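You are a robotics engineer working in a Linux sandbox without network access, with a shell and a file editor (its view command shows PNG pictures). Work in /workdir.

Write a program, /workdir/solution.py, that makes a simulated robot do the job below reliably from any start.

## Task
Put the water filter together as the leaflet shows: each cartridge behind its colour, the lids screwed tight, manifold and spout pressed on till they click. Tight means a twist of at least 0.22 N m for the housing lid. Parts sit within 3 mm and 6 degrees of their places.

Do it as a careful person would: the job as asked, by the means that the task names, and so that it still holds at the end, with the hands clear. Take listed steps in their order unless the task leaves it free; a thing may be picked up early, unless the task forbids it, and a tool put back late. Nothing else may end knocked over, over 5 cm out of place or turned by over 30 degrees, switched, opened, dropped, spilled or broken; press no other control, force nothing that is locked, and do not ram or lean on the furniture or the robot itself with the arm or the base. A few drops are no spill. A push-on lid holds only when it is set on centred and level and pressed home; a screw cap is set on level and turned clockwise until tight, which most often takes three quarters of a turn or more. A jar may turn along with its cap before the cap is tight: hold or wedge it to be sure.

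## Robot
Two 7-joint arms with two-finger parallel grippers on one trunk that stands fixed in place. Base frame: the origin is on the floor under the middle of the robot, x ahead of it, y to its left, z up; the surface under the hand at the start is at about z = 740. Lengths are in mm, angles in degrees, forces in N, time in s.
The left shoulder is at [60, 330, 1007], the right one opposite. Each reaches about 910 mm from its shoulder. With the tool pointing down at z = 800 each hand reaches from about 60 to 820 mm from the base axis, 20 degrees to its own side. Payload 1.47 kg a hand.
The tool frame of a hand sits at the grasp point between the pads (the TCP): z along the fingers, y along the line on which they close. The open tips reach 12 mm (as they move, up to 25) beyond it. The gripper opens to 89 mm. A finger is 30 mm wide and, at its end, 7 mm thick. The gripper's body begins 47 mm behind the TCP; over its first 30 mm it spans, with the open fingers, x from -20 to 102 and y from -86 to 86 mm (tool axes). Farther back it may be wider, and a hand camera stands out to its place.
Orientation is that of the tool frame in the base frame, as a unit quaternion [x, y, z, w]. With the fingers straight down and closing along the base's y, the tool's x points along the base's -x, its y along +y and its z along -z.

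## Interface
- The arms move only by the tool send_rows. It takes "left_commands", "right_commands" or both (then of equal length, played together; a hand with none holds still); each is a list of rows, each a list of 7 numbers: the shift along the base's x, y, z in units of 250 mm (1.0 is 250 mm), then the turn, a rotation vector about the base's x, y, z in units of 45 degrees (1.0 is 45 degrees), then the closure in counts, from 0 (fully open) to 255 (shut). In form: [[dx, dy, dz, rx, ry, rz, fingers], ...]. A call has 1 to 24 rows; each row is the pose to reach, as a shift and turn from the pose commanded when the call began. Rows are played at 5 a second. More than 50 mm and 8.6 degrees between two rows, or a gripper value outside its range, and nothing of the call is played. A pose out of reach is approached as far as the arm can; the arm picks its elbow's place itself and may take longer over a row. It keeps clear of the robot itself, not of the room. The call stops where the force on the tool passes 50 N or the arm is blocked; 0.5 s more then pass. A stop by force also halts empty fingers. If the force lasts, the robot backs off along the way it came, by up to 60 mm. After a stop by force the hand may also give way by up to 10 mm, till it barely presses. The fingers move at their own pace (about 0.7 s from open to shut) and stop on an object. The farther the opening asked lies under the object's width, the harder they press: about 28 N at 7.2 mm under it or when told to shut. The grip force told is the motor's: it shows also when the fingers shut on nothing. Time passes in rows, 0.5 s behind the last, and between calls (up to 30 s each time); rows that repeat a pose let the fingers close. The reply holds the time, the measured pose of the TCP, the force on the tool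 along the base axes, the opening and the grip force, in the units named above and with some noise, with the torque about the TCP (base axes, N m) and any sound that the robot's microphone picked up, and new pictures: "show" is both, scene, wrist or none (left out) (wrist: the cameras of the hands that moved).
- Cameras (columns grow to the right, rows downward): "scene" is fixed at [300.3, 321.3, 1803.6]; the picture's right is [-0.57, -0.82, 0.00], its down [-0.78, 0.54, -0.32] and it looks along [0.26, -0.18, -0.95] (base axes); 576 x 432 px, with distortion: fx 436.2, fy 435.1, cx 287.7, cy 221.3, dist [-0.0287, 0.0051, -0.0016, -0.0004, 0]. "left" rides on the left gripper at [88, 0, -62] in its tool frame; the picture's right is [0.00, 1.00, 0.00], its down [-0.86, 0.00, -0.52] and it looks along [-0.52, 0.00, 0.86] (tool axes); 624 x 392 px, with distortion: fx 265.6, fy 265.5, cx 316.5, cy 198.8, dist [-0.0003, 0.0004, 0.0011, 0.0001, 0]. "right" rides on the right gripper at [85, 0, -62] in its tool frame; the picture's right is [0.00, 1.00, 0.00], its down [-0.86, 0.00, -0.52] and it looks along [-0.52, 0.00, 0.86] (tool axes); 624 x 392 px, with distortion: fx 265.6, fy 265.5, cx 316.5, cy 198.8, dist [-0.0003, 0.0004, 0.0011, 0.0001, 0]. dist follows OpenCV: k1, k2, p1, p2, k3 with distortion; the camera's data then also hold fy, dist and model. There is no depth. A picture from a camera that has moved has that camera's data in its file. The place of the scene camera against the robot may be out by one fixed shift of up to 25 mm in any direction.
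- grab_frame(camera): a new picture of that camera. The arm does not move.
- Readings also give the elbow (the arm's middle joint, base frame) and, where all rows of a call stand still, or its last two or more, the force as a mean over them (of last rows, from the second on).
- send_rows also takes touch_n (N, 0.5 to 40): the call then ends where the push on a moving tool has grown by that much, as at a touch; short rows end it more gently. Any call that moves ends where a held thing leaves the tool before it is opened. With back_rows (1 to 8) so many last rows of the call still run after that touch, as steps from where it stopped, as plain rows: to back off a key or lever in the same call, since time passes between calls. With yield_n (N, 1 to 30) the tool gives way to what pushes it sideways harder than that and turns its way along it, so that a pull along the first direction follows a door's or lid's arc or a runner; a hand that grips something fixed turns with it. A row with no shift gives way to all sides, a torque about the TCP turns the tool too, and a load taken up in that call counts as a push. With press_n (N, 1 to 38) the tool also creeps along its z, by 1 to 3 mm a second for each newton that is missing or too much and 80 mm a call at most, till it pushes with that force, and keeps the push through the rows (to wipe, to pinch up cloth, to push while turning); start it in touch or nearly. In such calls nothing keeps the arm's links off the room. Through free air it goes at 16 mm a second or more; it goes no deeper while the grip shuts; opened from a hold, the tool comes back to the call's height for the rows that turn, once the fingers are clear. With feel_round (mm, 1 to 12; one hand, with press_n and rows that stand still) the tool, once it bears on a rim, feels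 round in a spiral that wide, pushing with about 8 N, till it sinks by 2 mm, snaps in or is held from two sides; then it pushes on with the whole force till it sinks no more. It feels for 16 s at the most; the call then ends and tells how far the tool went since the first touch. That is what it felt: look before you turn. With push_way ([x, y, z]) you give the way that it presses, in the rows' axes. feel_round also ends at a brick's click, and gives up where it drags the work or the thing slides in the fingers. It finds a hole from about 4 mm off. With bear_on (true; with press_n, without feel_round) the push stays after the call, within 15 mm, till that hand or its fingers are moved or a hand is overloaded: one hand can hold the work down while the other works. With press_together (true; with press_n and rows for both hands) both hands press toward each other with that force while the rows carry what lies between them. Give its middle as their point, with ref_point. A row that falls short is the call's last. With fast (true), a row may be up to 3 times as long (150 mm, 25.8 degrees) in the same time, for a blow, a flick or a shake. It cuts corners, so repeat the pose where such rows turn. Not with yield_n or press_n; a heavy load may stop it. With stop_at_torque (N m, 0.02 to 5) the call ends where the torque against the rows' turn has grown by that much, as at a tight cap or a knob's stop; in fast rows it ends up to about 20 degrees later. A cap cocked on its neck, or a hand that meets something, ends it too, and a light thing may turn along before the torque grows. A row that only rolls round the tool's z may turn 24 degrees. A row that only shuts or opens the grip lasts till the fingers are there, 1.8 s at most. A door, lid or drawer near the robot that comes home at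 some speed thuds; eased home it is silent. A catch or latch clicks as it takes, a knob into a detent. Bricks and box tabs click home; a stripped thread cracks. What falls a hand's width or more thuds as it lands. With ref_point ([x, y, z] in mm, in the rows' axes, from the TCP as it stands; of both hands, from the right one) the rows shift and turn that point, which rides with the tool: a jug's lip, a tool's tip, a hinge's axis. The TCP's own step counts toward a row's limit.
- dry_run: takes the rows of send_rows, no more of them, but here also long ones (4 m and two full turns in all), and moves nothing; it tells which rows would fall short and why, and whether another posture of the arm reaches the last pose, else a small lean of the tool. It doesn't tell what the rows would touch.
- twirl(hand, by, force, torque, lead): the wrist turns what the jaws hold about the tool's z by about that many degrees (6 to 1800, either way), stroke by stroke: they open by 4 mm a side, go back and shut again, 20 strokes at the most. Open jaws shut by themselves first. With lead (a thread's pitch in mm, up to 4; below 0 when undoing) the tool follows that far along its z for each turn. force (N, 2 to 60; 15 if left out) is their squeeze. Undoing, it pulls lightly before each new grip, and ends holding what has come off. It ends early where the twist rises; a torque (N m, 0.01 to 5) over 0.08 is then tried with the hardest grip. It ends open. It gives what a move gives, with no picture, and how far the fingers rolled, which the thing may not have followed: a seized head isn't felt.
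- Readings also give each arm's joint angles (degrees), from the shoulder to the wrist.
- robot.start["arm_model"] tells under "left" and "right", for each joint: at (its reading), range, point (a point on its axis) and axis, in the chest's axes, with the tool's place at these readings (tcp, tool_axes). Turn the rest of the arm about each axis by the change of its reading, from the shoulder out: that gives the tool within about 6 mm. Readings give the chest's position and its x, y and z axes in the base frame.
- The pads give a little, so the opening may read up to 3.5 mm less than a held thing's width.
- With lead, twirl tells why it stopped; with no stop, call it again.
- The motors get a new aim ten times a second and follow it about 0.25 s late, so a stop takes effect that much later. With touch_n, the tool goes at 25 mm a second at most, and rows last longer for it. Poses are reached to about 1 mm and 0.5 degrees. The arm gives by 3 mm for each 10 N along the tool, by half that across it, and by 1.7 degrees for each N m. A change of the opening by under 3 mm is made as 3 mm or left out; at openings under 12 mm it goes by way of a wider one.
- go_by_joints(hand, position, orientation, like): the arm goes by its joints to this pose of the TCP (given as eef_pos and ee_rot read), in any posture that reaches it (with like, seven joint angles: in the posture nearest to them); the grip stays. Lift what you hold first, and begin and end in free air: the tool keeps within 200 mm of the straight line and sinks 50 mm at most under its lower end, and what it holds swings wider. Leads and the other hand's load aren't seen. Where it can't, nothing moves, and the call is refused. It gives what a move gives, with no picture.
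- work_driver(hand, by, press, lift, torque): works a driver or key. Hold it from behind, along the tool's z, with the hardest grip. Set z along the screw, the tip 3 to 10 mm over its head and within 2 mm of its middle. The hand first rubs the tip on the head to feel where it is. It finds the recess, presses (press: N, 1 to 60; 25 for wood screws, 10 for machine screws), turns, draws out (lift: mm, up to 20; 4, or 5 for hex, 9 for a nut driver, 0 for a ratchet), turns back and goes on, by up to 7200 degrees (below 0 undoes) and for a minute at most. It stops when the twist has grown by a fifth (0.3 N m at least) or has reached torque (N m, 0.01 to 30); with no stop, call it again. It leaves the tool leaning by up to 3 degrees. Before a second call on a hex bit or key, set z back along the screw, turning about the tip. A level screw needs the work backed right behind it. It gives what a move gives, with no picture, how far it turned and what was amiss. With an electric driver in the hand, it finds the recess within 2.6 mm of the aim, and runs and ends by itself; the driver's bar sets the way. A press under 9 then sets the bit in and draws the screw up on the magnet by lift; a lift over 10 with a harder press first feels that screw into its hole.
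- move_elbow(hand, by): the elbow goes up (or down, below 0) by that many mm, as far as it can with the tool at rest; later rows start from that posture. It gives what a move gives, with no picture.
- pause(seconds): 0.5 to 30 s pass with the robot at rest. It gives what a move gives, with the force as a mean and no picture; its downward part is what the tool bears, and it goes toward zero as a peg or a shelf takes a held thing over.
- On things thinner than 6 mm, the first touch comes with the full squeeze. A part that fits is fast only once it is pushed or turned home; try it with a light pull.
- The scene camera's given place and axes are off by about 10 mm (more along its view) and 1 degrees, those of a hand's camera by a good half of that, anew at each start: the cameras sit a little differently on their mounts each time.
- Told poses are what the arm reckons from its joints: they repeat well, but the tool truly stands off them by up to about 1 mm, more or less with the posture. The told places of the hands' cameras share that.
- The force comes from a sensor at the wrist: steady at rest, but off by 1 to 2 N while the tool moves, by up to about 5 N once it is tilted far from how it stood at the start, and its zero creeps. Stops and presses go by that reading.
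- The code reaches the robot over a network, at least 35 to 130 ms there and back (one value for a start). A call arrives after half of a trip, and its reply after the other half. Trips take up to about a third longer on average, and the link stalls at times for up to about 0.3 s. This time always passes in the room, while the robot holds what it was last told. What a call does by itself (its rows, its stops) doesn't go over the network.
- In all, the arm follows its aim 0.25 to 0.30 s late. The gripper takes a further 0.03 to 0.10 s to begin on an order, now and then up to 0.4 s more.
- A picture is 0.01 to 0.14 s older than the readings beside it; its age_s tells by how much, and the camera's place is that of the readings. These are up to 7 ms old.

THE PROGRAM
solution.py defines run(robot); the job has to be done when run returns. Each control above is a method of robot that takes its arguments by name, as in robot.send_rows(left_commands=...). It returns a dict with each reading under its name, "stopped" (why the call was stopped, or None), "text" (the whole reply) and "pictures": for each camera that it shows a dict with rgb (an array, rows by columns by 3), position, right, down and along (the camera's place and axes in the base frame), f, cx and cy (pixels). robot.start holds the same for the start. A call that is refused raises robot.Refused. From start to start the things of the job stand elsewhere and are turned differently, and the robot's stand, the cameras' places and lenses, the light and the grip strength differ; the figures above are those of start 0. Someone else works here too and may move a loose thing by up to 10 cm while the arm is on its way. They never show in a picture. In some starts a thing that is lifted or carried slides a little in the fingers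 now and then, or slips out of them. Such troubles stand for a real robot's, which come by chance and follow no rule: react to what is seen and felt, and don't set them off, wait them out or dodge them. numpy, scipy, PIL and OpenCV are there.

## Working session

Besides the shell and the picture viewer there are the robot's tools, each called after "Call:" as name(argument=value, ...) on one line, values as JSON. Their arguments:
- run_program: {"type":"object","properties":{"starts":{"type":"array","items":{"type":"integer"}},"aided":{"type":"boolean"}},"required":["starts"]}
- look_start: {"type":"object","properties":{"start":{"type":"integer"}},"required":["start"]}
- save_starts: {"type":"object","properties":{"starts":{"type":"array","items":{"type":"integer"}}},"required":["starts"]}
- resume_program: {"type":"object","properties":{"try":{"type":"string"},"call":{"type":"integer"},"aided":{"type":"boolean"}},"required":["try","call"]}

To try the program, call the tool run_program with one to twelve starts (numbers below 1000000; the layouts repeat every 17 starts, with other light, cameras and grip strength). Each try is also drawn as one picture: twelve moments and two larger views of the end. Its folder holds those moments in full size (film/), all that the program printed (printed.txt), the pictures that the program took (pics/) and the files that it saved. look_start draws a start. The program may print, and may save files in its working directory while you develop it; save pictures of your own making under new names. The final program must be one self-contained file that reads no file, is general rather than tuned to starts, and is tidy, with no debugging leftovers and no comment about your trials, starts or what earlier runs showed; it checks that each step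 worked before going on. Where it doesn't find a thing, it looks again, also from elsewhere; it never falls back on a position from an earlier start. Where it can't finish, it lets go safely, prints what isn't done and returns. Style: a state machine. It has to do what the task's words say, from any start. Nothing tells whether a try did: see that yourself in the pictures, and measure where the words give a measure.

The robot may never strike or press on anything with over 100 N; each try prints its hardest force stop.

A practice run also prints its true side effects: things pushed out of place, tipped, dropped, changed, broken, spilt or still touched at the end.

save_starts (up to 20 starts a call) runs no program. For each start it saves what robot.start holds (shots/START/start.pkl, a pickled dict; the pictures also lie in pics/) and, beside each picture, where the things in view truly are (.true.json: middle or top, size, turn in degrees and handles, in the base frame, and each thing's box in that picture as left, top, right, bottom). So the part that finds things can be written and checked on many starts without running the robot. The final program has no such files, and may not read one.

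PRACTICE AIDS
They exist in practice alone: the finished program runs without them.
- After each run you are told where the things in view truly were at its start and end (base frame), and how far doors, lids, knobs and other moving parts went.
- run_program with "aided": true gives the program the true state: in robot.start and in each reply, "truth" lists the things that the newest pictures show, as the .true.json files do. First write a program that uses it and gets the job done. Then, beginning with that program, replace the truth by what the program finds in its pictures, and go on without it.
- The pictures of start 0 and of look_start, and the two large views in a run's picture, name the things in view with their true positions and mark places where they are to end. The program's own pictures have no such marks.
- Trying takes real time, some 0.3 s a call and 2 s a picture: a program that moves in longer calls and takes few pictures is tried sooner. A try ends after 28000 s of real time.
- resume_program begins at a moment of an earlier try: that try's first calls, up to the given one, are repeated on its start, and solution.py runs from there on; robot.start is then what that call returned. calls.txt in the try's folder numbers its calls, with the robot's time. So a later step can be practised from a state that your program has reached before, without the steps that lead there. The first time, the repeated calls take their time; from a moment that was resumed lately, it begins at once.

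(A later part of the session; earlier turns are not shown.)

```bash
cd /workdir && cat src/a_motion.py src/c_base.py src/e_plan.py
```

```text
"""Puts the water filter together: cartridges, sealing rings, lids, manifold, spout.

Lengths are in mm, angles in degrees, forces in N. Every part's own frame has its origin in the
middle of its foot and z along its axis.
"""
import collections
import contextlib
import functools
import itertools
import math

import cv2
import numpy as np
from scipy.optimize import least_squares
from scipy.spatial.transform import Rotation

TABLE = 740.0
X, Y, Z = np.eye(3)


class Trouble(Exception):
    """A step did not work."""


# ---------------------------------------------------------------------------------------------
# Geometry
# ---------------------------------------------------------------------------------------------

def norm(v):
    return float(np.linalg.norm(v))


def unit(v):
    return np.asarray(v, float) / max(norm(v), 1e-9)


def turn(vector):
    """Rotation matrix of a rotation vector in degrees."""
    return cv2.Rodrigues(np.radians(np.asarray(vector, float)))[0]


def turn_vector(matrix):
    return Rotation.from_matrix(matrix).as_rotvec(degrees=True)


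def swing(a, b):
    """Rotation vector of the shortest turn from direction a to direction b."""
    axis = np.cross(a, b)
    return unit(axis) * math.degrees(math.atan2(norm(axis), np.dot(a, b)))


def bearing(v):
    return math.degrees(math.atan2(v[1], v[0]))


def heading(angle):
    return np.array([math.cos(math.radians(angle)), math.sin(math.radians(angle)), 0.0])


def wrap(angle):
    return (angle + 180) % 360 - 180


class Pose:
    """A rigid placement; `a @ b` chains two of them, `a @ points` carries points."""

    def __init__(self, p=(0, 0, 0), R=np.eye(3)):
        self.p, self.R = np.array(p, float), R

    def __matmul__(self, other):
        if isinstance(other, Pose):
            return Pose(self @ other.p, self.R @ other.R)
        return np.asarray(other, float) @ self.R.T + self.p

    def __add__(self, shift):
        return Pose(self.p + shift, self.R)

    def inverse(self):
        return Pose(-self.p @ self.R, self.R.T)

    def nudged(self, step):
        """Shifted by step[:3] and turned about its origin by step[3:], in the outer axes."""
        return Pose(self.p + step[:3], turn(step[3:]) @ self.R)

    def at_height(self, z):
        return Pose([self.p[0], self.p[1], z], self.R)

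    @property
    def tilt(self):
        return norm(swing(Z, self.R[:, 2]))


DOWN = np.diag([-1.0, 1.0, -1.0])


def attitude(yaw, lean=(0, 0, 0)):
    """The tool pointing down, turned by yaw and then leaned by a level rotation vector."""
    return turn(lean) @ turn(Z * yaw) @ DOWN


def yaw_and_lean(R):
    lean = swing(Z, -R[:, 2])
    return bearing(turn(-lean) @ -R[:, 0]), lean


# ---------------------------------------------------------------------------------------------
# The robot
# ---------------------------------------------------------------------------------------------

FULLY_OPEN = 88.7
CAMERA = Pose([87, 0, -62], turn(Y * -31.15) @ turn(Z * 90))
TWISTS = (28, 322)


def tip_length(opening):
    """How far the finger tips stand beyond the TCP."""
    return float(np.interp(opening, [0, 5.4, 18.7, 33.3, 47.3, 61.2, 74.8, 88.7],
                           [23.7, 24.3, 24.4, 24.1, 22.7, 20.3, 16.8, 11.6]))


class Arm:
    """One arm with its gripper and its camera.

    Its twist is the tool's yaw as the wrist feels it: counted from the line that leads away from
    the shoulder, in the sense in which the last joint has room.
    """

    def __init__(self, robot, name, readings):
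        self.robot, self.name, self.readings = robot, name, readings
        self.side = 1 if name == 'left' else -1
        self.shoulder = np.array([60.0, 330.0 * self.side, 1007.0])
        self.width = FULLY_OPEN
        self.camera = CAMERA
        self.white = np.full(3, 160, np.float32)
        self.clicked = False

    def read(self, what):
        return self.readings[f'{self.name}_{what}']

    @property
    def pose(self):
        return Pose(self.read('eef_pos'), Rotation.from_quat(self.read('ee_rot')).as_matrix())

    @property
    def opening(self):
        return self.read('opening')

    @property
    def force(self):
        return np.array(self.read('ft_force'), float)

    def azimuth(self, point):
        return bearing(point - self.shoulder)

    def yaw_for(self, twist, point):
        return self.azimuth(point) + self.side * twist

    def twist(self, pose):
        return self.side * (yaw_and_lean(pose.R)[0] - self.azimuth(pose.p)) % 360

    def spare_reach(self, pose):
        """How much farther the wrist could stretch than this pose asks."""
        axis = pose.R[:, 2]
        flange = pose.p - 247 * axis - self.shoulder
        wrist = flange - 76 * unit(flange - axis * np.dot(flange, axis))
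        return 648 - norm(wrist)

    def within_reach(self, pose):
        """The pose, drawn toward the shoulder as far as need be."""
        inward = -heading(self.azimuth(pose.p))
        for _ in range(80):
            if self.spare_reach(pose) >= 0:
                break
            pose = pose + inward * 5
        return pose

    def command(self, control, **options):
        try:
            reply = getattr(self.robot, control)(**options)
        except self.robot.Refused as refusal:
            raise Trouble(f'the robot refused a move ({refusal})') from refusal
        self.readings.update(reply)
        self.clicked |= any(sound in str(reply.get('heard')) for sound in ('snap', 'click'))
        return reply

    def send(self, steps, **options):
        """Plays (shift, turn vector) steps, all counted from the pose last commanded."""
        count = int(np.clip(round((FULLY_OPEN - self.width) / 0.347), 0, 255))
        rows = [[float(x) for x in (*np.divide(shift, 250), *np.divide(angle, 45))] + [count]
                for shift, angle in steps]
        return self.command('send_rows', **{f'{self.name}_commands': rows}, **options)

    def stay(self, rows=1, **options):
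        return self.send([(np.zeros(3), np.zeros(3))] * rows, **options)

    def set_width(self, width):
        self.width = width
        self.stay(2)

    def way_to(self, goal, stride):
        """Poses in a straight line from here to a goal, with the wrist rolling the way it has room."""
        start = self.pose
        (yaw, lean), (_, last_lean) = yaw_and_lean(start.R), yaw_and_lean(goal.R)
        twist = self.twist(start)
        twist += 360 * round((self.read('joint angles')[6] + 165 - twist) / 360)
        last_twist = (self.twist(goal) + 10) % 360 - 10
        roll = self.side * (last_twist - twist) + self.azimuth(goal.p) - self.azimuth(start.p)
        count = math.ceil(max(norm(goal.p - start.p) / stride,
                              math.hypot(roll, norm(last_lean - lean)) / 7.5, 1))
        return [Pose(start.p + (goal.p - start.p) * share,
                     attitude(yaw + roll * share, lean + (last_lean - lean) * share))
                for share in np.arange(count + 1) / count]

    def follow(self, way, **options):
        """Moves through poses, the first being the present one; tells whether nothing stopped it."""
        for first in range(0, len(way) - 1, 22):
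            start, *leg = way[first:first + 23]
            steps = [(pose.p - start.p, turn_vector(pose.R @ start.R.T)) for pose in leg]
            if self.send(steps, **options)['stopped']:
                return False
        return True

    def go(self, goal, stride=40.0, **options):
        return self.follow(self.way_to(goal, stride), **options)

    @property
    def wound(self):
        """Whether the elbow has crept round the arm, which would run the shoulder into its stop."""
        return abs(self.read('joint angles')[2]) > 30

    def unwind(self):
        pose, roll = self.pose, self.read('joint angles')[6]
        with contextlib.suppress(Trouble):
            self.command('go_by_joints', hand=self.name, position=pose.p.tolist(),
                         orientation=Rotation.from_matrix(pose.R).as_quat().tolist(),
                         like=[-self.azimuth(pose.p), 0, 0, 100, 0, 80, roll])

    def settle(self, goal, point=np.zeros(3)):
        """Moves to a pose until a point that rides with the tool is closely in its place."""
        for _ in range(4):
            self.go(goal)
            if norm(self.pose @ point - goal @ point) < 0.4:
                break

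    def lower(self, goal, force, stride=2.0):
        """Feels its way to a pose; gives the distance that was left when it met something."""
        for _ in range(3):
            before = self.pose.p
            if self.go(goal, stride, touch_n=force) or norm(self.pose.p - before) < 0.7:
                break
        return norm(goal.p - self.pose.p)

    def press(self):
        """Pushes down until something clicks, steering against side forces; then eases off."""
        start, rest = self.pose.p, self.force
        inward = -heading(self.azimuth(start))
        pushed = np.zeros(3)
        for _ in range(24):
            force = self.force - rest
            if self.clicked or norm(force) > 44 or start[2] - self.pose.p[2] > 12:
                break
            step = force * [0.4, 0.4, 0] + 0.43 * inward - 3 * Z
            pushed += step
            if self.send([(step, np.zeros(3))] * 2)['stopped']:
                return
        self.send([(self.pose.p - start - pushed, np.zeros(3))] * 2)
from src.b_vision import *  # dev


# ---------------------------------------------------------------------------------------------
# The base: x runs toward the riser, y away from the labels
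# ---------------------------------------------------------------------------------------------

SLOTS = (-105.0, -20.0, 65.0)
AXIS_Y, RISER_X = 7.0, 125.0
LABEL_Y, LABEL_Z = -33.15, 30.4
NECK_TOP, FLANGE_TOP = 112.0, 96.0


def label_outline(eye=None):
    """The black and the orange bar."""
    parts = []
    for x in SLOTS[1:]:
        for sign in (1, -1):
            y = LABEL_Y + 4.78 * sign
            parts.append(line([x - 30, y, LABEL_Z], [x + 30, y, LABEL_Z], 10))
            parts.append(circle([x + 30.65 * sign, LABEL_Y, LABEL_Z], 4.78, 5, 90 - 90 * sign, 25))
    return np.vstack(parts)


def bare_base_outline(eye):
    parts = [label_outline()]
    for x in SLOTS:
        middle = np.array([x, AXIS_Y, NECK_TOP])
        parts += [circle(middle, 19.55, 28), circle(middle, 23.45, 14, bearing(middle - eye), 70)]
    return np.vstack(parts)


def spot_base(view, around, radius):
    """Rough poses of the base: wherever a black and an orange bar lie in line on something pale."""
    step = 1.5
    grid = level_grid(np.array([around[0], around[1], TABLE + LABEL_Z]), radius, step)
    plan = view.sample(view.rgb, view.project(grid))
    blue = plan[..., 2]
    ground = cv2.morphologyEx(blue, cv2.MORPH_CLOSE, cv2.getStructuringElement(cv2.MORPH_ELLIPSE, (13, 13)))
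    marks = cv2.morphologyEx((blue < 0.62 * ground).astype(np.uint8), cv2.MORPH_OPEN, np.ones((3, 3)))
    count, labels, stats, _ = cv2.connectedComponentsWithStats(marks)
    bars = []
    for k in range(1, count):
        if 350 < stats[k, cv2.CC_STAT_AREA] * step ** 2 < 1200:
            points = grid[labels == k]
            spreads, axes = np.linalg.eigh(np.cov(points.T))
            if 16 < math.sqrt(spreads[2]) < 25 and spreads[1] < 20:
                colour = plan[labels == k].mean(0)
                bars.append((points.mean(0), axes[:, 2], colour[0] / colour[2]))
    poses = []
    for (black, a, dull), (orange, b, bright) in itertools.permutations(bars, 2):
        way = unit(orange - black)
        if 74 < norm(orange - black) < 96 and min(abs(way @ a), abs(way @ b)) > 0.98 and bright > 1.6 * dull:
            labels = Pose((black + orange) / 2, turn(Z * bearing(way)))
            poses.append(labels @ Pose([-np.mean(SLOTS[1:]), -LABEL_Y, -LABEL_Z]))
    return poses


def calibrate(arm, views, base):
    """Finds how the hand's camera really sits, and the base, from several views of the base."""
    edges = []
    for view in views:
        for rough in spot_base(view, base.p, 220)[:1]:
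            pose, quality = refine(rough, (6, 6, 15, 0, 0, 2), label_outline, [view])
            if quality > 0.6:
                points = label_outline()[:, :3]
                edges.append((view, points, view.project(pose @ points)))
    if len(edges) < 3:
        raise Trouble('the base is not seen well enough')
    spread = np.array([20, 20, 0, 0, 0, 3, 10, 10, 10, 0.7, 0.7, 0.7])
    camera = arm.camera

    def placing(x, view):
        return (view.tool @ camera.nudged(x[6:])).inverse() @ base.nudged(x[:6])

    def misses(y):
        return np.concatenate([(view.pixels(placing(y * spread, view) @ points) - at).ravel() / 5
                               for view, points, at in edges] + [y])

    x = least_squares(misses, np.zeros(12), loss='soft_l1').x * spread
    base, camera = base.nudged(x[:6]), camera.nudged(x[6:])
    x, quality = fit(placing, spread / 2, bare_base_outline, views, (3, 2, 1.5, 1.5))
    base, arm.camera = base.nudged(x[:6]), camera.nudged(x[6:])
    plate = base @ [(x, y, LABEL_Z) for x in range(-55, 100, 5) for y in (-25, -52)]
    arm.white = np.median(np.vstack([view.sample(view.rgb, view.project(plate)) for view in views]), 0)
    for view in views:
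        del view.maps
    return base, quality
from src.d_parts import *  # dev


# ---------------------------------------------------------------------------------------------
# Keeping clear
# ---------------------------------------------------------------------------------------------
# An obstacle is an upright block with rounded corners: x, y, yaw, half length, half width, radius, top.

def block(pose, x, y, half_length, half_width, top, radius=0.0):
    return [*(pose @ [x, y, 0])[:2], bearing(pose.R[:, 0]), half_length, half_width, radius, top]


def tray_blocks(tray, rails):
    blocks = [block(tray, 0, 0, 133, 133, TRAY_FLOOR)]
    for side in (133, -133):
        blocks += [block(tray, side, 0, 2, 135, TRAY_RIM), block(tray, 0, side, 135, 2, TRAY_RIM)]
    if rails:
        blocks += [block(tray, 0, y, 114, 2.5, TRAY_FLOOR + 8) for y in (-35, -75)]
    return blocks


def base_blocks(base):
    return ([block(base, 0, -2, 146, 56, TABLE + 34), block(base, RISER_X, AXIS_Y, 0, 0, TABLE + 157, 7)]
            + [block(base, x, AXIS_Y, 0, 0, TABLE + NECK_TOP, 30) for x in SLOTS])


def leaflet_blocks(leaflet):
    return [block(leaflet, 0, 96 + 0.36 * (top - 30), 222, 100, TABLE + top) for top in range(30, 271, 30)]


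def part_blocks(part, pose):
    return [[x, y, 0, 0, 0, radius, z + 1.15 * radius]
            for (x, y, z), radius in zip(pose @ part.bulk[:, :3], part.bulk[:, 3])]


def room(blocks, points):
    """How far the points stay beside all blocks that reach up to them."""
    points = points[points[:, 2] < max(block[6] for block in blocks)]
    if not len(points):
        return 50.0
    if points[:, 2].min() < TABLE - 0.3:
        return 0.0
    high = np.array(blocks)[:, 6] > points[:, 2:] + 0.3
    return float(np.where(high, side_gaps(blocks, points), 50.0).min())


@functools.lru_cache
def gripper_points(opening):
    """Points all over the gripper, in the tool frame."""
    points = []
    for k, piece in enumerate(gripper_pieces(opening)):
        for a, b in itertools.combinations(piece, 2):
            points.append(np.linspace(a, b, 2 + int(norm(a - b) / (4 if k in (0, 3) else 12 if k < 9 else 30))))
    return np.unique(np.vstack(points).round(1), axis=0)


def in_range(arm, tool):
    return arm.spare_reach(tool) >= 0 and TWISTS[0] - 0.5 <= arm.twist(tool) <= TWISTS[1]
```

```bash
cd /workdir && cat src/d_parts.py
```

```text
from src.c_base import *  # dev


# ---------------------------------------------------------------------------------------------
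# The loose things
# ---------------------------------------------------------------------------------------------

TRAY_FLOOR, TRAY_RIM = TABLE + 6, TABLE + 16
MOST_LEAN = 56


def spots(*outlines):
    return np.vstack(outlines)[:, :3]


def resting(tip, height, axis=Y):
    """A way to rest: tipped about a level axis, with the origin at a height."""
    return Pose(Z * height, turn(axis * tip))


def end_for_end(length):
    return Pose(), Pose(Z * length, turn(X * 180))


def side_gaps(blocks, points):
    """The level distance of each point from each block."""
    x, y, yaw, half_length, half_width, radius, _ = np.transpose(blocks)
    dx, dy = points[:, :1] - x, points[:, 1:2] - y
    c, s = np.cos(np.radians(yaw)), np.sin(np.radians(yaw))
    return np.hypot(np.maximum(np.abs(dx * c + dy * s) - half_length, 0),
                    np.maximum(np.abs(dy * c - dx * s) - half_width, 0)) - radius


def ground(blocks, points, margin=0.0):
    """The height of whatever lies under each point."""
    return np.where(side_gaps(blocks, points) <= margin, np.array(blocks)[:, 6], TABLE).max(1)


def agreement(views, colour, points):
    """For each row of points, how far those of them that are in sight show a colour."""
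    if colour.startswith('not '):
        return 1 - agreement(views, colour[4:], points)
    sight, shown = 0, 0
    for view in views:
        at = view.project(points)
        clear = view.sample(view.clear, at)
        sight, shown = sight + clear.sum(1), shown + (clear * view.sample(view.maps[colour], at)).sum(1)
    return shown / np.maximum(sight, 0.6 * points.shape[1])


def right_way_up(pose, views, colour, height, mirrored, least_rise):
    """Whether a colour shows at a height on a thing's axis rather than at the like point of its other end."""
    votes = 0
    for view, (z, way) in itertools.product(views, ((height, 1), (mirrored, -1))):
        at = view.project(pose @ [Z * z])
        if way * unit(pose.inverse() @ view.camera.p - Z * z)[2] > least_rise and view.sample(view.clear, at)[0] > 0.5:
            votes += way * (view.sample(view.maps[colour], at)[0] - 0.4)
    return votes >= 0


class Thing:
    """What a thing looks like.

    rests: the ways in which it may lie. probes: the colours that points of it show, the first
    point being its anchor. spread: how far a fit may move it from where a search put it.
    twins: the poses, in its own frame, in which its outline is much the same.
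    """
    grid_step, yaw_step = 3.0, 30
    signal = 'vivid'
    spread = (4, 4, 4, 0, 0, 0)
    reaches = (5, 3, 2, 1.5)
    good_fit = 0.5
    most_guesses, most_alike = 8, 12
    centre = np.zeros(3)
    twins = (Pose(),)

    def gap(self, a, b):
        return norm(a @ self.centre - b @ self.centre)

    def differ(self, a, b):
        return norm((a.p - b.p)[:2]) > 15

    def search(self, views, area):
        """Poses in an area at which the colours fit this thing, the likeliest first."""
        grid = area(self.grid_step)
        (key, anchor), *probes = self.probes
        hits = []
        for rest in self.rests:
            rest = rest + (rest @ anchor[0]) * [-1, -1, 0]
            first = agreement(views, key, grid[:, None] + rest @ anchor)
            for yaw in range(0, 360, self.yaw_step):
                pose = Pose(R=turn(Z * yaw)) @ rest
                places, score = grid[first > 0.45], first[first > 0.45] ** 0.3
                for colour, points in probes:
                    if len(places):
                        score = score * agreement(views, colour, places[:, None] + pose @ points)
                        places, score = places[score > 0.35], score[score > 0.35]
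                hits += [(score[k], pose + places[k]) for k in np.argsort(-score)[:100]]
        best, crowd = [], collections.Counter()
        for _, pose in sorted(hits, key=lambda hit: -hit[0]):
            cell = tuple((pose @ self.centre)[:2] // 60)
            if crowd[cell] < self.most_alike and all(self.differ(pose, other) for other in best):
                best.append(pose)
                crowd[cell] += 1
            if len(best) == self.most_guesses:
                break
        return best

    def refine(self, pose, views, spread=None):
        return refine(pose, spread or self.spread, self.outline, views, reaches=self.reaches, signal=self.signal)

    def is_genuine(self, pose, views):
        return all(agreement(views, colour, (pose @ points)[None])[0] > 0.5 for colour, points in self.probes)

    def locate(self, views, guesses):
        """The guesses that are borne out, fitted, the best first."""
        fits = sorted((self.refine(pose, views) for pose in guesses), key=lambda fitted: -fitted[1])
        found = []
        for pose in [pose @ twin for pose, quality in fits if quality > self.good_fit for twin in self.twins]:
            if all(self.gap(pose, other) > 30 for other in found) and self.is_genuine(pose, views):
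                found.append(pose)
        return found


class Tray(Thing):
    rests = (resting(0, TABLE),)
    grid_step, yaw_step = 7.0, 4
    signal = 'tealness'
    spread = (5, 5, 0, 0, 0, 2)
    good_fit = 0.4

    def __init__(self):
        def square(half):
            edge = spots(line([-105, half, 10], [105, half, 10], 6))
            return np.vstack([edge @ turn(Z * angle) for angle in range(0, 360, 90)])
        self.probes = (('teal', [(-40, -40, 6)]), ('teal', square(124)), ('not teal', square(147)),
                       *(('not teal', side) for side in np.split(square(175), 4)))

    def outline(self, eye):
        parts = []
        for angle in range(0, 360, 90):
            out, along = heading(angle), heading(angle + 90)
            middle = out * 133.5 if eye @ out > 135 else out * 135.2 + Z * 15.5
            parts.append(line(middle - 120 * along, middle + 120 * along, 16))
        return np.vstack(parts)


class Leaflet(Thing):
    """Its origin is on the line of its foot, from where it leans back along y."""
    rests = (resting(0, TABLE),)
    yaw_step = 1
    spread = (4, 4, 0, 0, 0, 1)
    good_fit = 0.35
    foot = line(-170 * X, 170 * X, 40)
    probes = (('white', [(0, 2, 6)]), ('white', foot[:, :3] + (0, 2, 6)), ('not white', foot[:, :3] - 8 * Y))

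    def outline(self, eye):
        return self.foot

    @staticmethod
    def centred(pose, views):
        """Slides a pose along the foot till the white of the paper stops at both its ends."""
        shifts = np.arange(-120, 121, 2)[:, None, None] * X
        score = 0
        for view, side, gap in itertools.product(views, (1, -1), (3, 7, 11)):
            end = spots(line([210 * side, 4, 10], [210 * side, 29, 80])) + shifts
            inner, outer = (view.project(pose @ (end + way * gap * side * X)) for way in (-1, 1))
            step = view.sample(view.maps['white'], inner) - view.sample(view.maps['white'], outer)
            score += (step * view.sample(view.clear, inner) * view.sample(view.clear, outer)).sum(1)
        return pose @ Pose(shifts[score.argmax(), 0])


class Fallen(Thing):
    """How a part looks when it lies on its side or leans on something."""
    grid_step, yaw_step = 5.0, 12
    spread = (5, 5, 5, 6, 6, 6)
    reaches = (10, 6, 4, 2, 1.5)
    most_guesses = 150

    def __init__(self, part, attitudes, probes, **traits):
        self.outline, self.signal, self.centre, self.probes = part.fallen_outline, part.signal, part.centre, probes
        vars(self).update(traits)
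        self.rests = [Pose(Z * (TABLE + rise - (part.skin @ R.T)[:, 2].min()), R)
                      for R in attitudes for rise in (0, 10, 30)]

    def differ(self, a, b):
        return np.abs(a.p - b.p).max() > 12 or a.R[:, 2] @ b.R[:, 2] < 0.92


class Part(Thing):
    """A part of the filter: how it is gripped and where it belongs.

    bulk: balls (x, y, z, radius) that fill it. round: whether any turn about its axis will do.
    looks: how many close pictures it takes to place it.
    Gripping. width: its width in the fingers, which come at it opened to `gape`, at one of the
    `spins` and `leans`, with `clearance` from its neighbours, and reach down to `tips_at`. waists:
    the heights at which it is gripped when it lies. lift: how far it is raised straight up.
    Carrying. slack: how it may shift in the fingers. lowest_grip: a hold below this height won't
    do to set it on. topples: the tilt from which it falls over when it is put down.
    Placing. lookout: from where, off its place, that place is measured. seat: its height above the
    table when it is set on, to within `drop`, which it comes to from `entry`. home: its height
    when it is fast. mark: a probe that shows there.
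    """
    spins = range(0, 360, 15)
    leans = (0, 8, -8, 16, -16, 24, -24, 32, -32)
    round, looks = True, 1
    waists, topples, lowest_grip = (), 30, -math.inf
    drop, clearance = 2.1, 1.5
    lookout = (0, 0, 0)
    slack = (1.5, 1, 1, 0, 0, 0)

    def skin(self):
        """Points all over it."""
        ways = np.vstack([np.eye(3), -np.eye(3), box_corners([-1] * 3, [1] * 3) / math.sqrt(3)])
        return (self.bulk[:, None, :3] + self.bulk[:, None, 3:] * ways).reshape(-1, 3)

    @property
    def centre(self):
        return self.bulk[:, :3].mean(0)

    @property
    def height(self):
        return self.skin[:, 2].max()

    def aspect(self, pose):
        """What it looks like in a pose."""
        return self.fallen if pose.tilt > 5 else self

    def grips(self, pose, arm, blocks):
        """Tool poses that grip it, each with a cost."""
        return self.side_grips(pose, blocks) if pose.tilt > 40 else self.top_grips(pose)

    def side_grips(self, pose, blocks):
        """Grips across the waist of a part that lies, leaning as far toward its top as need be to stand it up."""
        axis = pose.R[:, 2]
        tips = gripper_pieces(self.gape)[0] * [[[1, 1, 1]], [[1, -1, 1]]]
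        for waist, lean, side in itertools.product(self.waists, range(-MOST_LEAN, MOST_LEAN + 1, 8), (1, -1)):
            cost = 0.5 * abs(lean) + abs(waist - self.waists[0])
            waist = pose @ (Z * waist)
            across = side * unit(np.cross(Z, axis))
            up = turn(across * lean) @ Z
            tool = Pose(waist + up * (tip_length(self.width) - 8), np.c_[np.cross(up, across), across, -up])
            points = tool @ tips.reshape(-1, 3)
            rise = max(0, np.max(ground(blocks, points, 2) + 1.5 - points[:, 2]))
            if points[:, 2].min() + rise < waist[2] - 5:
                yield tool + Z * rise, cost + 0.6 * norm(swing(up, axis)) + rise

    def top_grips(self, pose):
        pad = tip_length(self.width) - 8
        for spin, lean in itertools.product(self.spins, self.leans):
            R = turn(Z * spin) @ turn(Y * lean) @ DOWN
            angle = math.radians(abs(lean))
            middle = Z * (self.tips_at + 8 * math.cos(angle) + 15 * math.sin(angle))
            yield pose @ Pose(middle - pad * R[:, 2], R), abs(lean)

    def handles(self, pose, way):
        """Points on which to set a finger tip to draw it along a way."""
        tops = pose @ self.bulk[:, :3] + self.bulk[:, 3:] * unit(Z - 0.5 * way)
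        return tops[::1 + len(tops) // 5]

    def is_gripped(self, opening):
        return abs(opening - self.width) < 3.5

    def landings(self, home):
        """Poses in which it may be found once it has been set on."""
        return [home, home + Z * (self.seat - self.home)]

    def held_outline(self, eye):
        return self.outline(eye)

    def seated_outline(self, eye):
        return self.outline(eye)

    def fallen_outline(self, eye):
        return self.outline(eye)


class Cartridge(Part):
    rests = (resting(0, TABLE + 3),)
    bulk = np.array([(0, 0, z, 18.5) for z in (18.5, 40, 60, 81.5)])
    good_fit = 0.7
    width, gape, tips_at, lift = 36.4, 50, 70, 120
    waists, topples, lowest_grip = (84, 55, 30, 12), 12, 75
    entry, seat, home, drop = NECK_TOP, 45.0, 30.0, 10

    def __init__(self, colour):
        self.name, self.colour = f'{colour} cartridge', colour
        self.probes = (('hole', [(0, 0, 100)]), ('white', spots(circle(Z * 100, 12, 8))), (colour, self.side(0)))
        self.mark = self.probes[0]
        self.fallen = Fallen(self, [turn(Y * tip) for tip in range(20, 131, 10)],
                             ((colour, [(-18, 0, 50)]), (colour, self.side(180)),
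                              ('not ' + colour, [(0, y, z) for y in (-30, 30) for z in (20, 50, 80)]),
                              ('white', [(-18, 0, 4), (-18, 0, 96)])),
                             is_genuine=self.is_genuine, good_fit=0.62, twins=end_for_end(100))

    @staticmethod
    def side(facing):
        return spots(*(circle(Z * z, 18, 3, facing, 45) for z in (30, 52, 75)))

    def is_genuine(self, pose, views):
        """Tells the colours apart by the body beside its own cap, and the top from the foot by its hole."""
        shades = []
        for view in views:
            facing = bearing(pose.inverse() @ view.camera.p)
            cap, body = (view.project(pose @ points) for points in
                         (spots(circle(Z * 96, 18, 5, facing, 40)), self.side(facing)))
            if view.sample(view.clear, cap).min() > 0.5 and view.sample(view.clear, body).mean() > 0.6:
                shades.append(np.median(view.sample(view.rgb, body), 0) / np.median(view.sample(view.rgb, cap), 0))
        if not shades or not right_way_up(pose, views, 'hole', 100, 0, 0.18):
            return False
        red, green, blue = np.median(shades, 0)
        return self.colour == ('orange' if red > 1.5 * blue else 'white' if green > 0.73 else 'black')

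    def seated_outline(self, eye):
        return np.vstack([circle(Z * 100, 18, 24, bearing(eye) + 180, 105), circle(Z * 100.7, 4.7, 12)])

    def outline(self, eye):
        return np.vstack([self.seated_outline(eye), flanks(Z * 10, 17.85, 75, eye)])

    def held_outline(self, eye):
        facing = bearing(eye)
        return np.vstack([circle(Z * 100.7, 4.7, 12), circle(Z * 100, 18, 10, facing + 180, 50),
                          circle(Z * 92.2, 18, 10, facing, 50), circle(Z * 8, 17.5, 14, facing, 50),
                          flanks(Z * 12, 17.85, 65, eye, 12)])

    def fallen_outline(self, eye):
        hole = [circle(Z * 100.7, 4.7, 12)] if eye[2] > 130 else []
        seams = [circle(Z * z, 18, 6, bearing(eye), 50) for z in (8, 92.2)]
        return np.vstack([cylinder(17.9, 100, eye), *hole, *seams])


class Ring(Part):
    name = 'sealing ring'
    radius = 26.1
    rests = (resting(0, TABLE + 2.5), resting(0, TRAY_FLOOR + 2.5), resting(-10, TABLE + 13),
             resting(-22, TABLE + 13), resting(-22, TABLE + 18), resting(-32, TABLE + 15))
    wall = spots(circle([0, 0, 0], radius, 24))
    probes = (('red', [(radius, 0, 0)]), ('red', wall[::2]))
    mark = probes[1]
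    yaw_step = 15
    section = box_corners([-2.2, -2.2], [2.2, 2.2])
    signal = 'redness'
    spread = (4, 4, 4, 8, 8, 0)
    good_fit = 0.6
    bulk = np.c_[wall, np.full(len(wall), 2.5)]
    width, gape, lift, looks = 8.6, 21, 30, 2
    slack = (1, 1, 0.7, 8, 8, 2)
    entry, seat, home = 132.5, 132.5, FLANGE_TOP + 1.5

    def __init__(self):
        self.fallen = Fallen(self, [turn(Y * -tip) for tip in range(0, 91, 15)], self.probes)

    def aspect(self, pose):
        return self

    def outline(self, eye, count=32, spread=180.0):
        """Both borders of its wall, whose section is square."""
        wall = circle([0, 0, 0], self.radius, count, bearing(eye), spread)
        points, along = wall[:, :3], wall[:, 3:]
        corners = self.section[:, :1] * points[:, None] / self.radius + self.section[:, 1:] * Z
        right = np.cross(along, eye - points)
        corner = corners[np.arange(count), np.einsum('ijk,ik->ij', corners, right).argmax(1)]
        return np.vstack([np.c_[points + corner, along], np.c_[points - corner, -along]])

    def seated_outline(self, eye):
        return self.outline(eye, 20, 95)

    def grips(self, pose, arm, blocks):
        """One finger inside the ring and one outside, since a grip round it only squashes it."""
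        normal, half = pose.R[:, 2], self.gape / 2
        inward = heading(arm.azimuth(pose.p) + 180)
        ups = [normal] + [unit(Z + inward * slope) for slope in (0.07, 0.15, 0.3, 0.45, 0.65, 0.9, 1.2)]
        ups += [unit(normal + Z), Z] if pose.tilt > 5 else []
        sole = list(itertools.product(np.linspace(-15, 15, 7), np.linspace(-half - 7, half + 7, 9), [0]))
        wall = pose @ spots(circle([0, 0, 0], self.radius, 120))
        for spin, up, aside in itertools.product(self.spins, ups, (0, 5, -5, 10, -10)):
            along = pose.R @ heading(spin + 90)
            across = unit(np.cross(up, along))
            twisted = abs(90 - norm(swing(across, normal)))
            if twisted > 22:
                continue
            R = np.c_[np.cross(up, across), across, -up]
            tips = Pose(pose @ (24 * heading(spin)) + aside * R[:, 0] - 4.5 * up, R)
            points = tips @ sole
            tips += up * max(0, np.max(ground(blocks, points, 2) - points[:, 2]) / up[2])
            x, y, _ = np.abs(tips.inverse() @ wall).T
            cover = np.clip(2.2 + (wall - tips.p) @ up, 0, 4.4) / 4.4
            gripped = cover * ((x < 15) & (y < half)) / 23
            trodden = cover[(x < 18.5) & (y > half - 3.2) & (y < half + 10.5)].sum()
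            if gripped.sum() > 0.08 and trodden < 0.2:
                off_middle = abs(np.average((wall - pose.p) @ along, weights=gripped))
                cost = 40 * (1 - gripped.sum()) + twisted + norm(swing(up, normal)) + 0.3 * off_middle
                for half_turn in (0, 180):
                    yield tips @ Pose(Z * -tip_length(self.gape), turn(Z * half_turn)), cost

    def handles(self, pose, way):
        return [pose.p + way * step for step in (0, 8, 14)] if pose.tilt < 40 else super().handles(pose, way)

    def is_gripped(self, opening):
        return 2.5 < opening < 12

    def landings(self, home):
        hanging = [Pose(home.p + Z * 10, turn(21 * heading(angle))) for angle in range(0, 360, 45)]
        return [home, home + Z * 17, *hanging]


class Lid(Part):
    name = 'lid'
    rests = (resting(0, TRAY_FLOOR),)
    probes = (('white', [(0, 0, 49)]), ('blue', spots(circle(Z * 38, 21, 10, 0, 110))),
              ('blue', spots(circle(Z * 8, 27, 5, 0, 50))))
    mark = probes[1]
    good_fit = 0.62
    bulk = np.array([(0, 0, 26, 28)])
    width, gape, tips_at, lift = 56.1, 72, 8, 62
    waists, topples = (23,), 47
    entry, seat, home = NECK_TOP, 107.8, 100.0

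    def __init__(self):
        shell = spots(circle(Z * 6, 23, 6), circle(Z * 32, 23, 6))
        self.fallen = Fallen(self, [turn(Y * tip) for tip in range(15, 166, 15)],
                             (('blue', [(0, 0, 19)]), ('blue', shell)), most_alike=60, twins=end_for_end(38),
                             is_genuine=lambda pose, views: right_way_up(pose, views, 'white', 48, -10, -0.2))

    def fallen_outline(self, eye):
        nipple = [flanks(Z * 43, 5, 8, eye, 4)] if eye[2] > 0 else []
        return np.vstack([cylinder(28, 38, eye), *nipple])

    def outline(self, eye):
        facing = bearing(eye)
        return np.vstack([circle([0, 0, 0], 28.1, 14, facing, 60), circle(Z * 38, 27.5, 32),
                          flanks(Z * 5, 28, 27, eye, 4), flanks(Z * 43, 5, 6, eye, 3),
                          circle(Z * 39.5, 5, 5, facing, 60), circle(Z * 53, 4.3, 5, facing + 180, 60)])


class Manifold(Part):
    name = 'manifold'
    rests = (resting(0, TRAY_FLOOR),)
    probes = (('bluish', [(-14, 0, 28)]), ('bluish', [(-66.5, 0, 28)]), ('bluish', [(38.5, 0, 28)]),
              ('white', [(x, y, 28) for x in (-100, -46, 6, 60, 80) for y in (-6, 0, 6)]),
              ('hole', [(115, 0, 41.5)]))
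    mark = probes[3]
    yaw_step = 2
    spread = (4, 4, 4, 0, 0, 2)
    bulk = np.array([(x, 0, 16, 14) for x in range(-115, 116, 23)] + [(115, 0, 31, 11)])
    spins, round = (0, 180), False
    width, gape, tips_at, lift = 24.1, 33, 5, 65
    lookout = (-45, -95, 0)
    entry, seat, home = 153.0, 143.0, 141.0
    drop, clearance = 3, -2.5

    def __init__(self):
        attitudes = [turn(Y * tip) @ turn(X * roll) for tip in range(-12, 13, 6) for roll in (-20, 0, 20)]
        self.fallen = Fallen(self, attitudes, self.probes, yaw_step=3)

    def outline(self, eye):
        parts = [circle([115, 0, 41.5], 6.3, 12)]
        for side in (1, -1):
            z = 13 if side * eye[1] > 12 else 28
            parts.append(line([-110, 11.85 * side, z], [100, 11.85 * side, z], 14))
            for x in (-57.8, -5.25, 47.3):
                parts += [line([x - 28, 1.72 * side, 28], [x - 15, 1.72 * side, 28], 3),
                          line([x - 10, 4.7 * side, 28], [x - 4, 1.9 * side, 28], 3),
                          line([x - 11.9, 3 * side, 28], [x - 11.9, 4 * side, 28], 2),
                          line([x - 30, 0.2 * side, 28], [x - 30, 0.6 * side, 28], 2)]
        return np.vstack(parts)


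def spout_tube():
    """The middle line of the spout's tube, which bends toward its own x."""
    def bend(x, z, radius, facing):
        return circle([x, z, 0], radius, 5, facing, 45)[:, [0, 2, 1, 3, 5, 4]]
    return np.vstack([line([0, 0, 54], [0, 0, 70], 5), bend(20, 72, 20, 135),
                      line([23, 0, 92], [53, 0, 92], 7), bend(56, 78, 14, 45),
                      line([70, 0, 76], [70, 0, 69], 3)])


class Spout(Part):
    name = 'spout'
    tube = spout_tube()
    holder = Pose([29, 90, 6], turn(Z * 180))
    probes = (('metal', tube[13:14, :3]), ('metal', tube[9:18:2, :3]))
    mark = probes[1]
    spread = (2, 2, 0.3, 1, 1, 3)
    good_fit = 0.33
    bulk = np.vstack([np.c_[tube[::2, :3], np.full(len(tube[::2]), 5.5)], [(0, 0, 9, 9), (0, 0, 35, 10)]])
    spins, leans, round, looks = (0,), (0, 8, -8, 16, -16), False, 2
    lookout = (0, 0, 20)
    width, gape, tips_at, lift = 9.9, 32, 46, 42
    waists, topples = (30, 60), 0
    entry, seat, home = 183.0, 170.0, 169.0
    drop = 9

    def __init__(self):
        attitudes = [turn(X * (side + tip)) @ turn(Z * roll)
                     for side in (90, -90) for tip in (-16, 0, 16) for roll in (-32, -16, 0, 16, 32)]
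        self.fallen = Fallen(self, attitudes,
                             (('metal', [(0, 0, 42)]), ('metal', [(0, 0, z) for z in range(8, 80, 14)]),
                              ('metal', self.tube[7::2, :3]),
                              ('not metal', [(35, 0, 65), (30, 0, 30), (50, 0, 45), (-22, 0, 60)])))

    def is_gripped(self, opening):
        return 6.5 < opening < 21

    def outline(self, eye):
        aside = np.cross(self.tube[:, 3:], eye - self.tube[:, :3])
        aside = np.c_[4.3 * aside / np.linalg.norm(aside, axis=1, keepdims=True), 0 * aside]
        return np.vstack([self.tube + aside, self.tube - aside, circle(Z * 45, 8.5, 16)])

    def fallen_outline(self, eye):
        ends = [circle(Z * z, 8.2, 4, bearing(eye), 70) for z in (13, 45)]
        return np.vstack([self.outline(eye)[:-16], *ends, flanks(Z * 16, 8.2, 26, eye, 8),
                          flanks(Z * 2, 5, 8, eye, 3), circle(Z * 0, 5, 3, bearing(eye), 50)])
```

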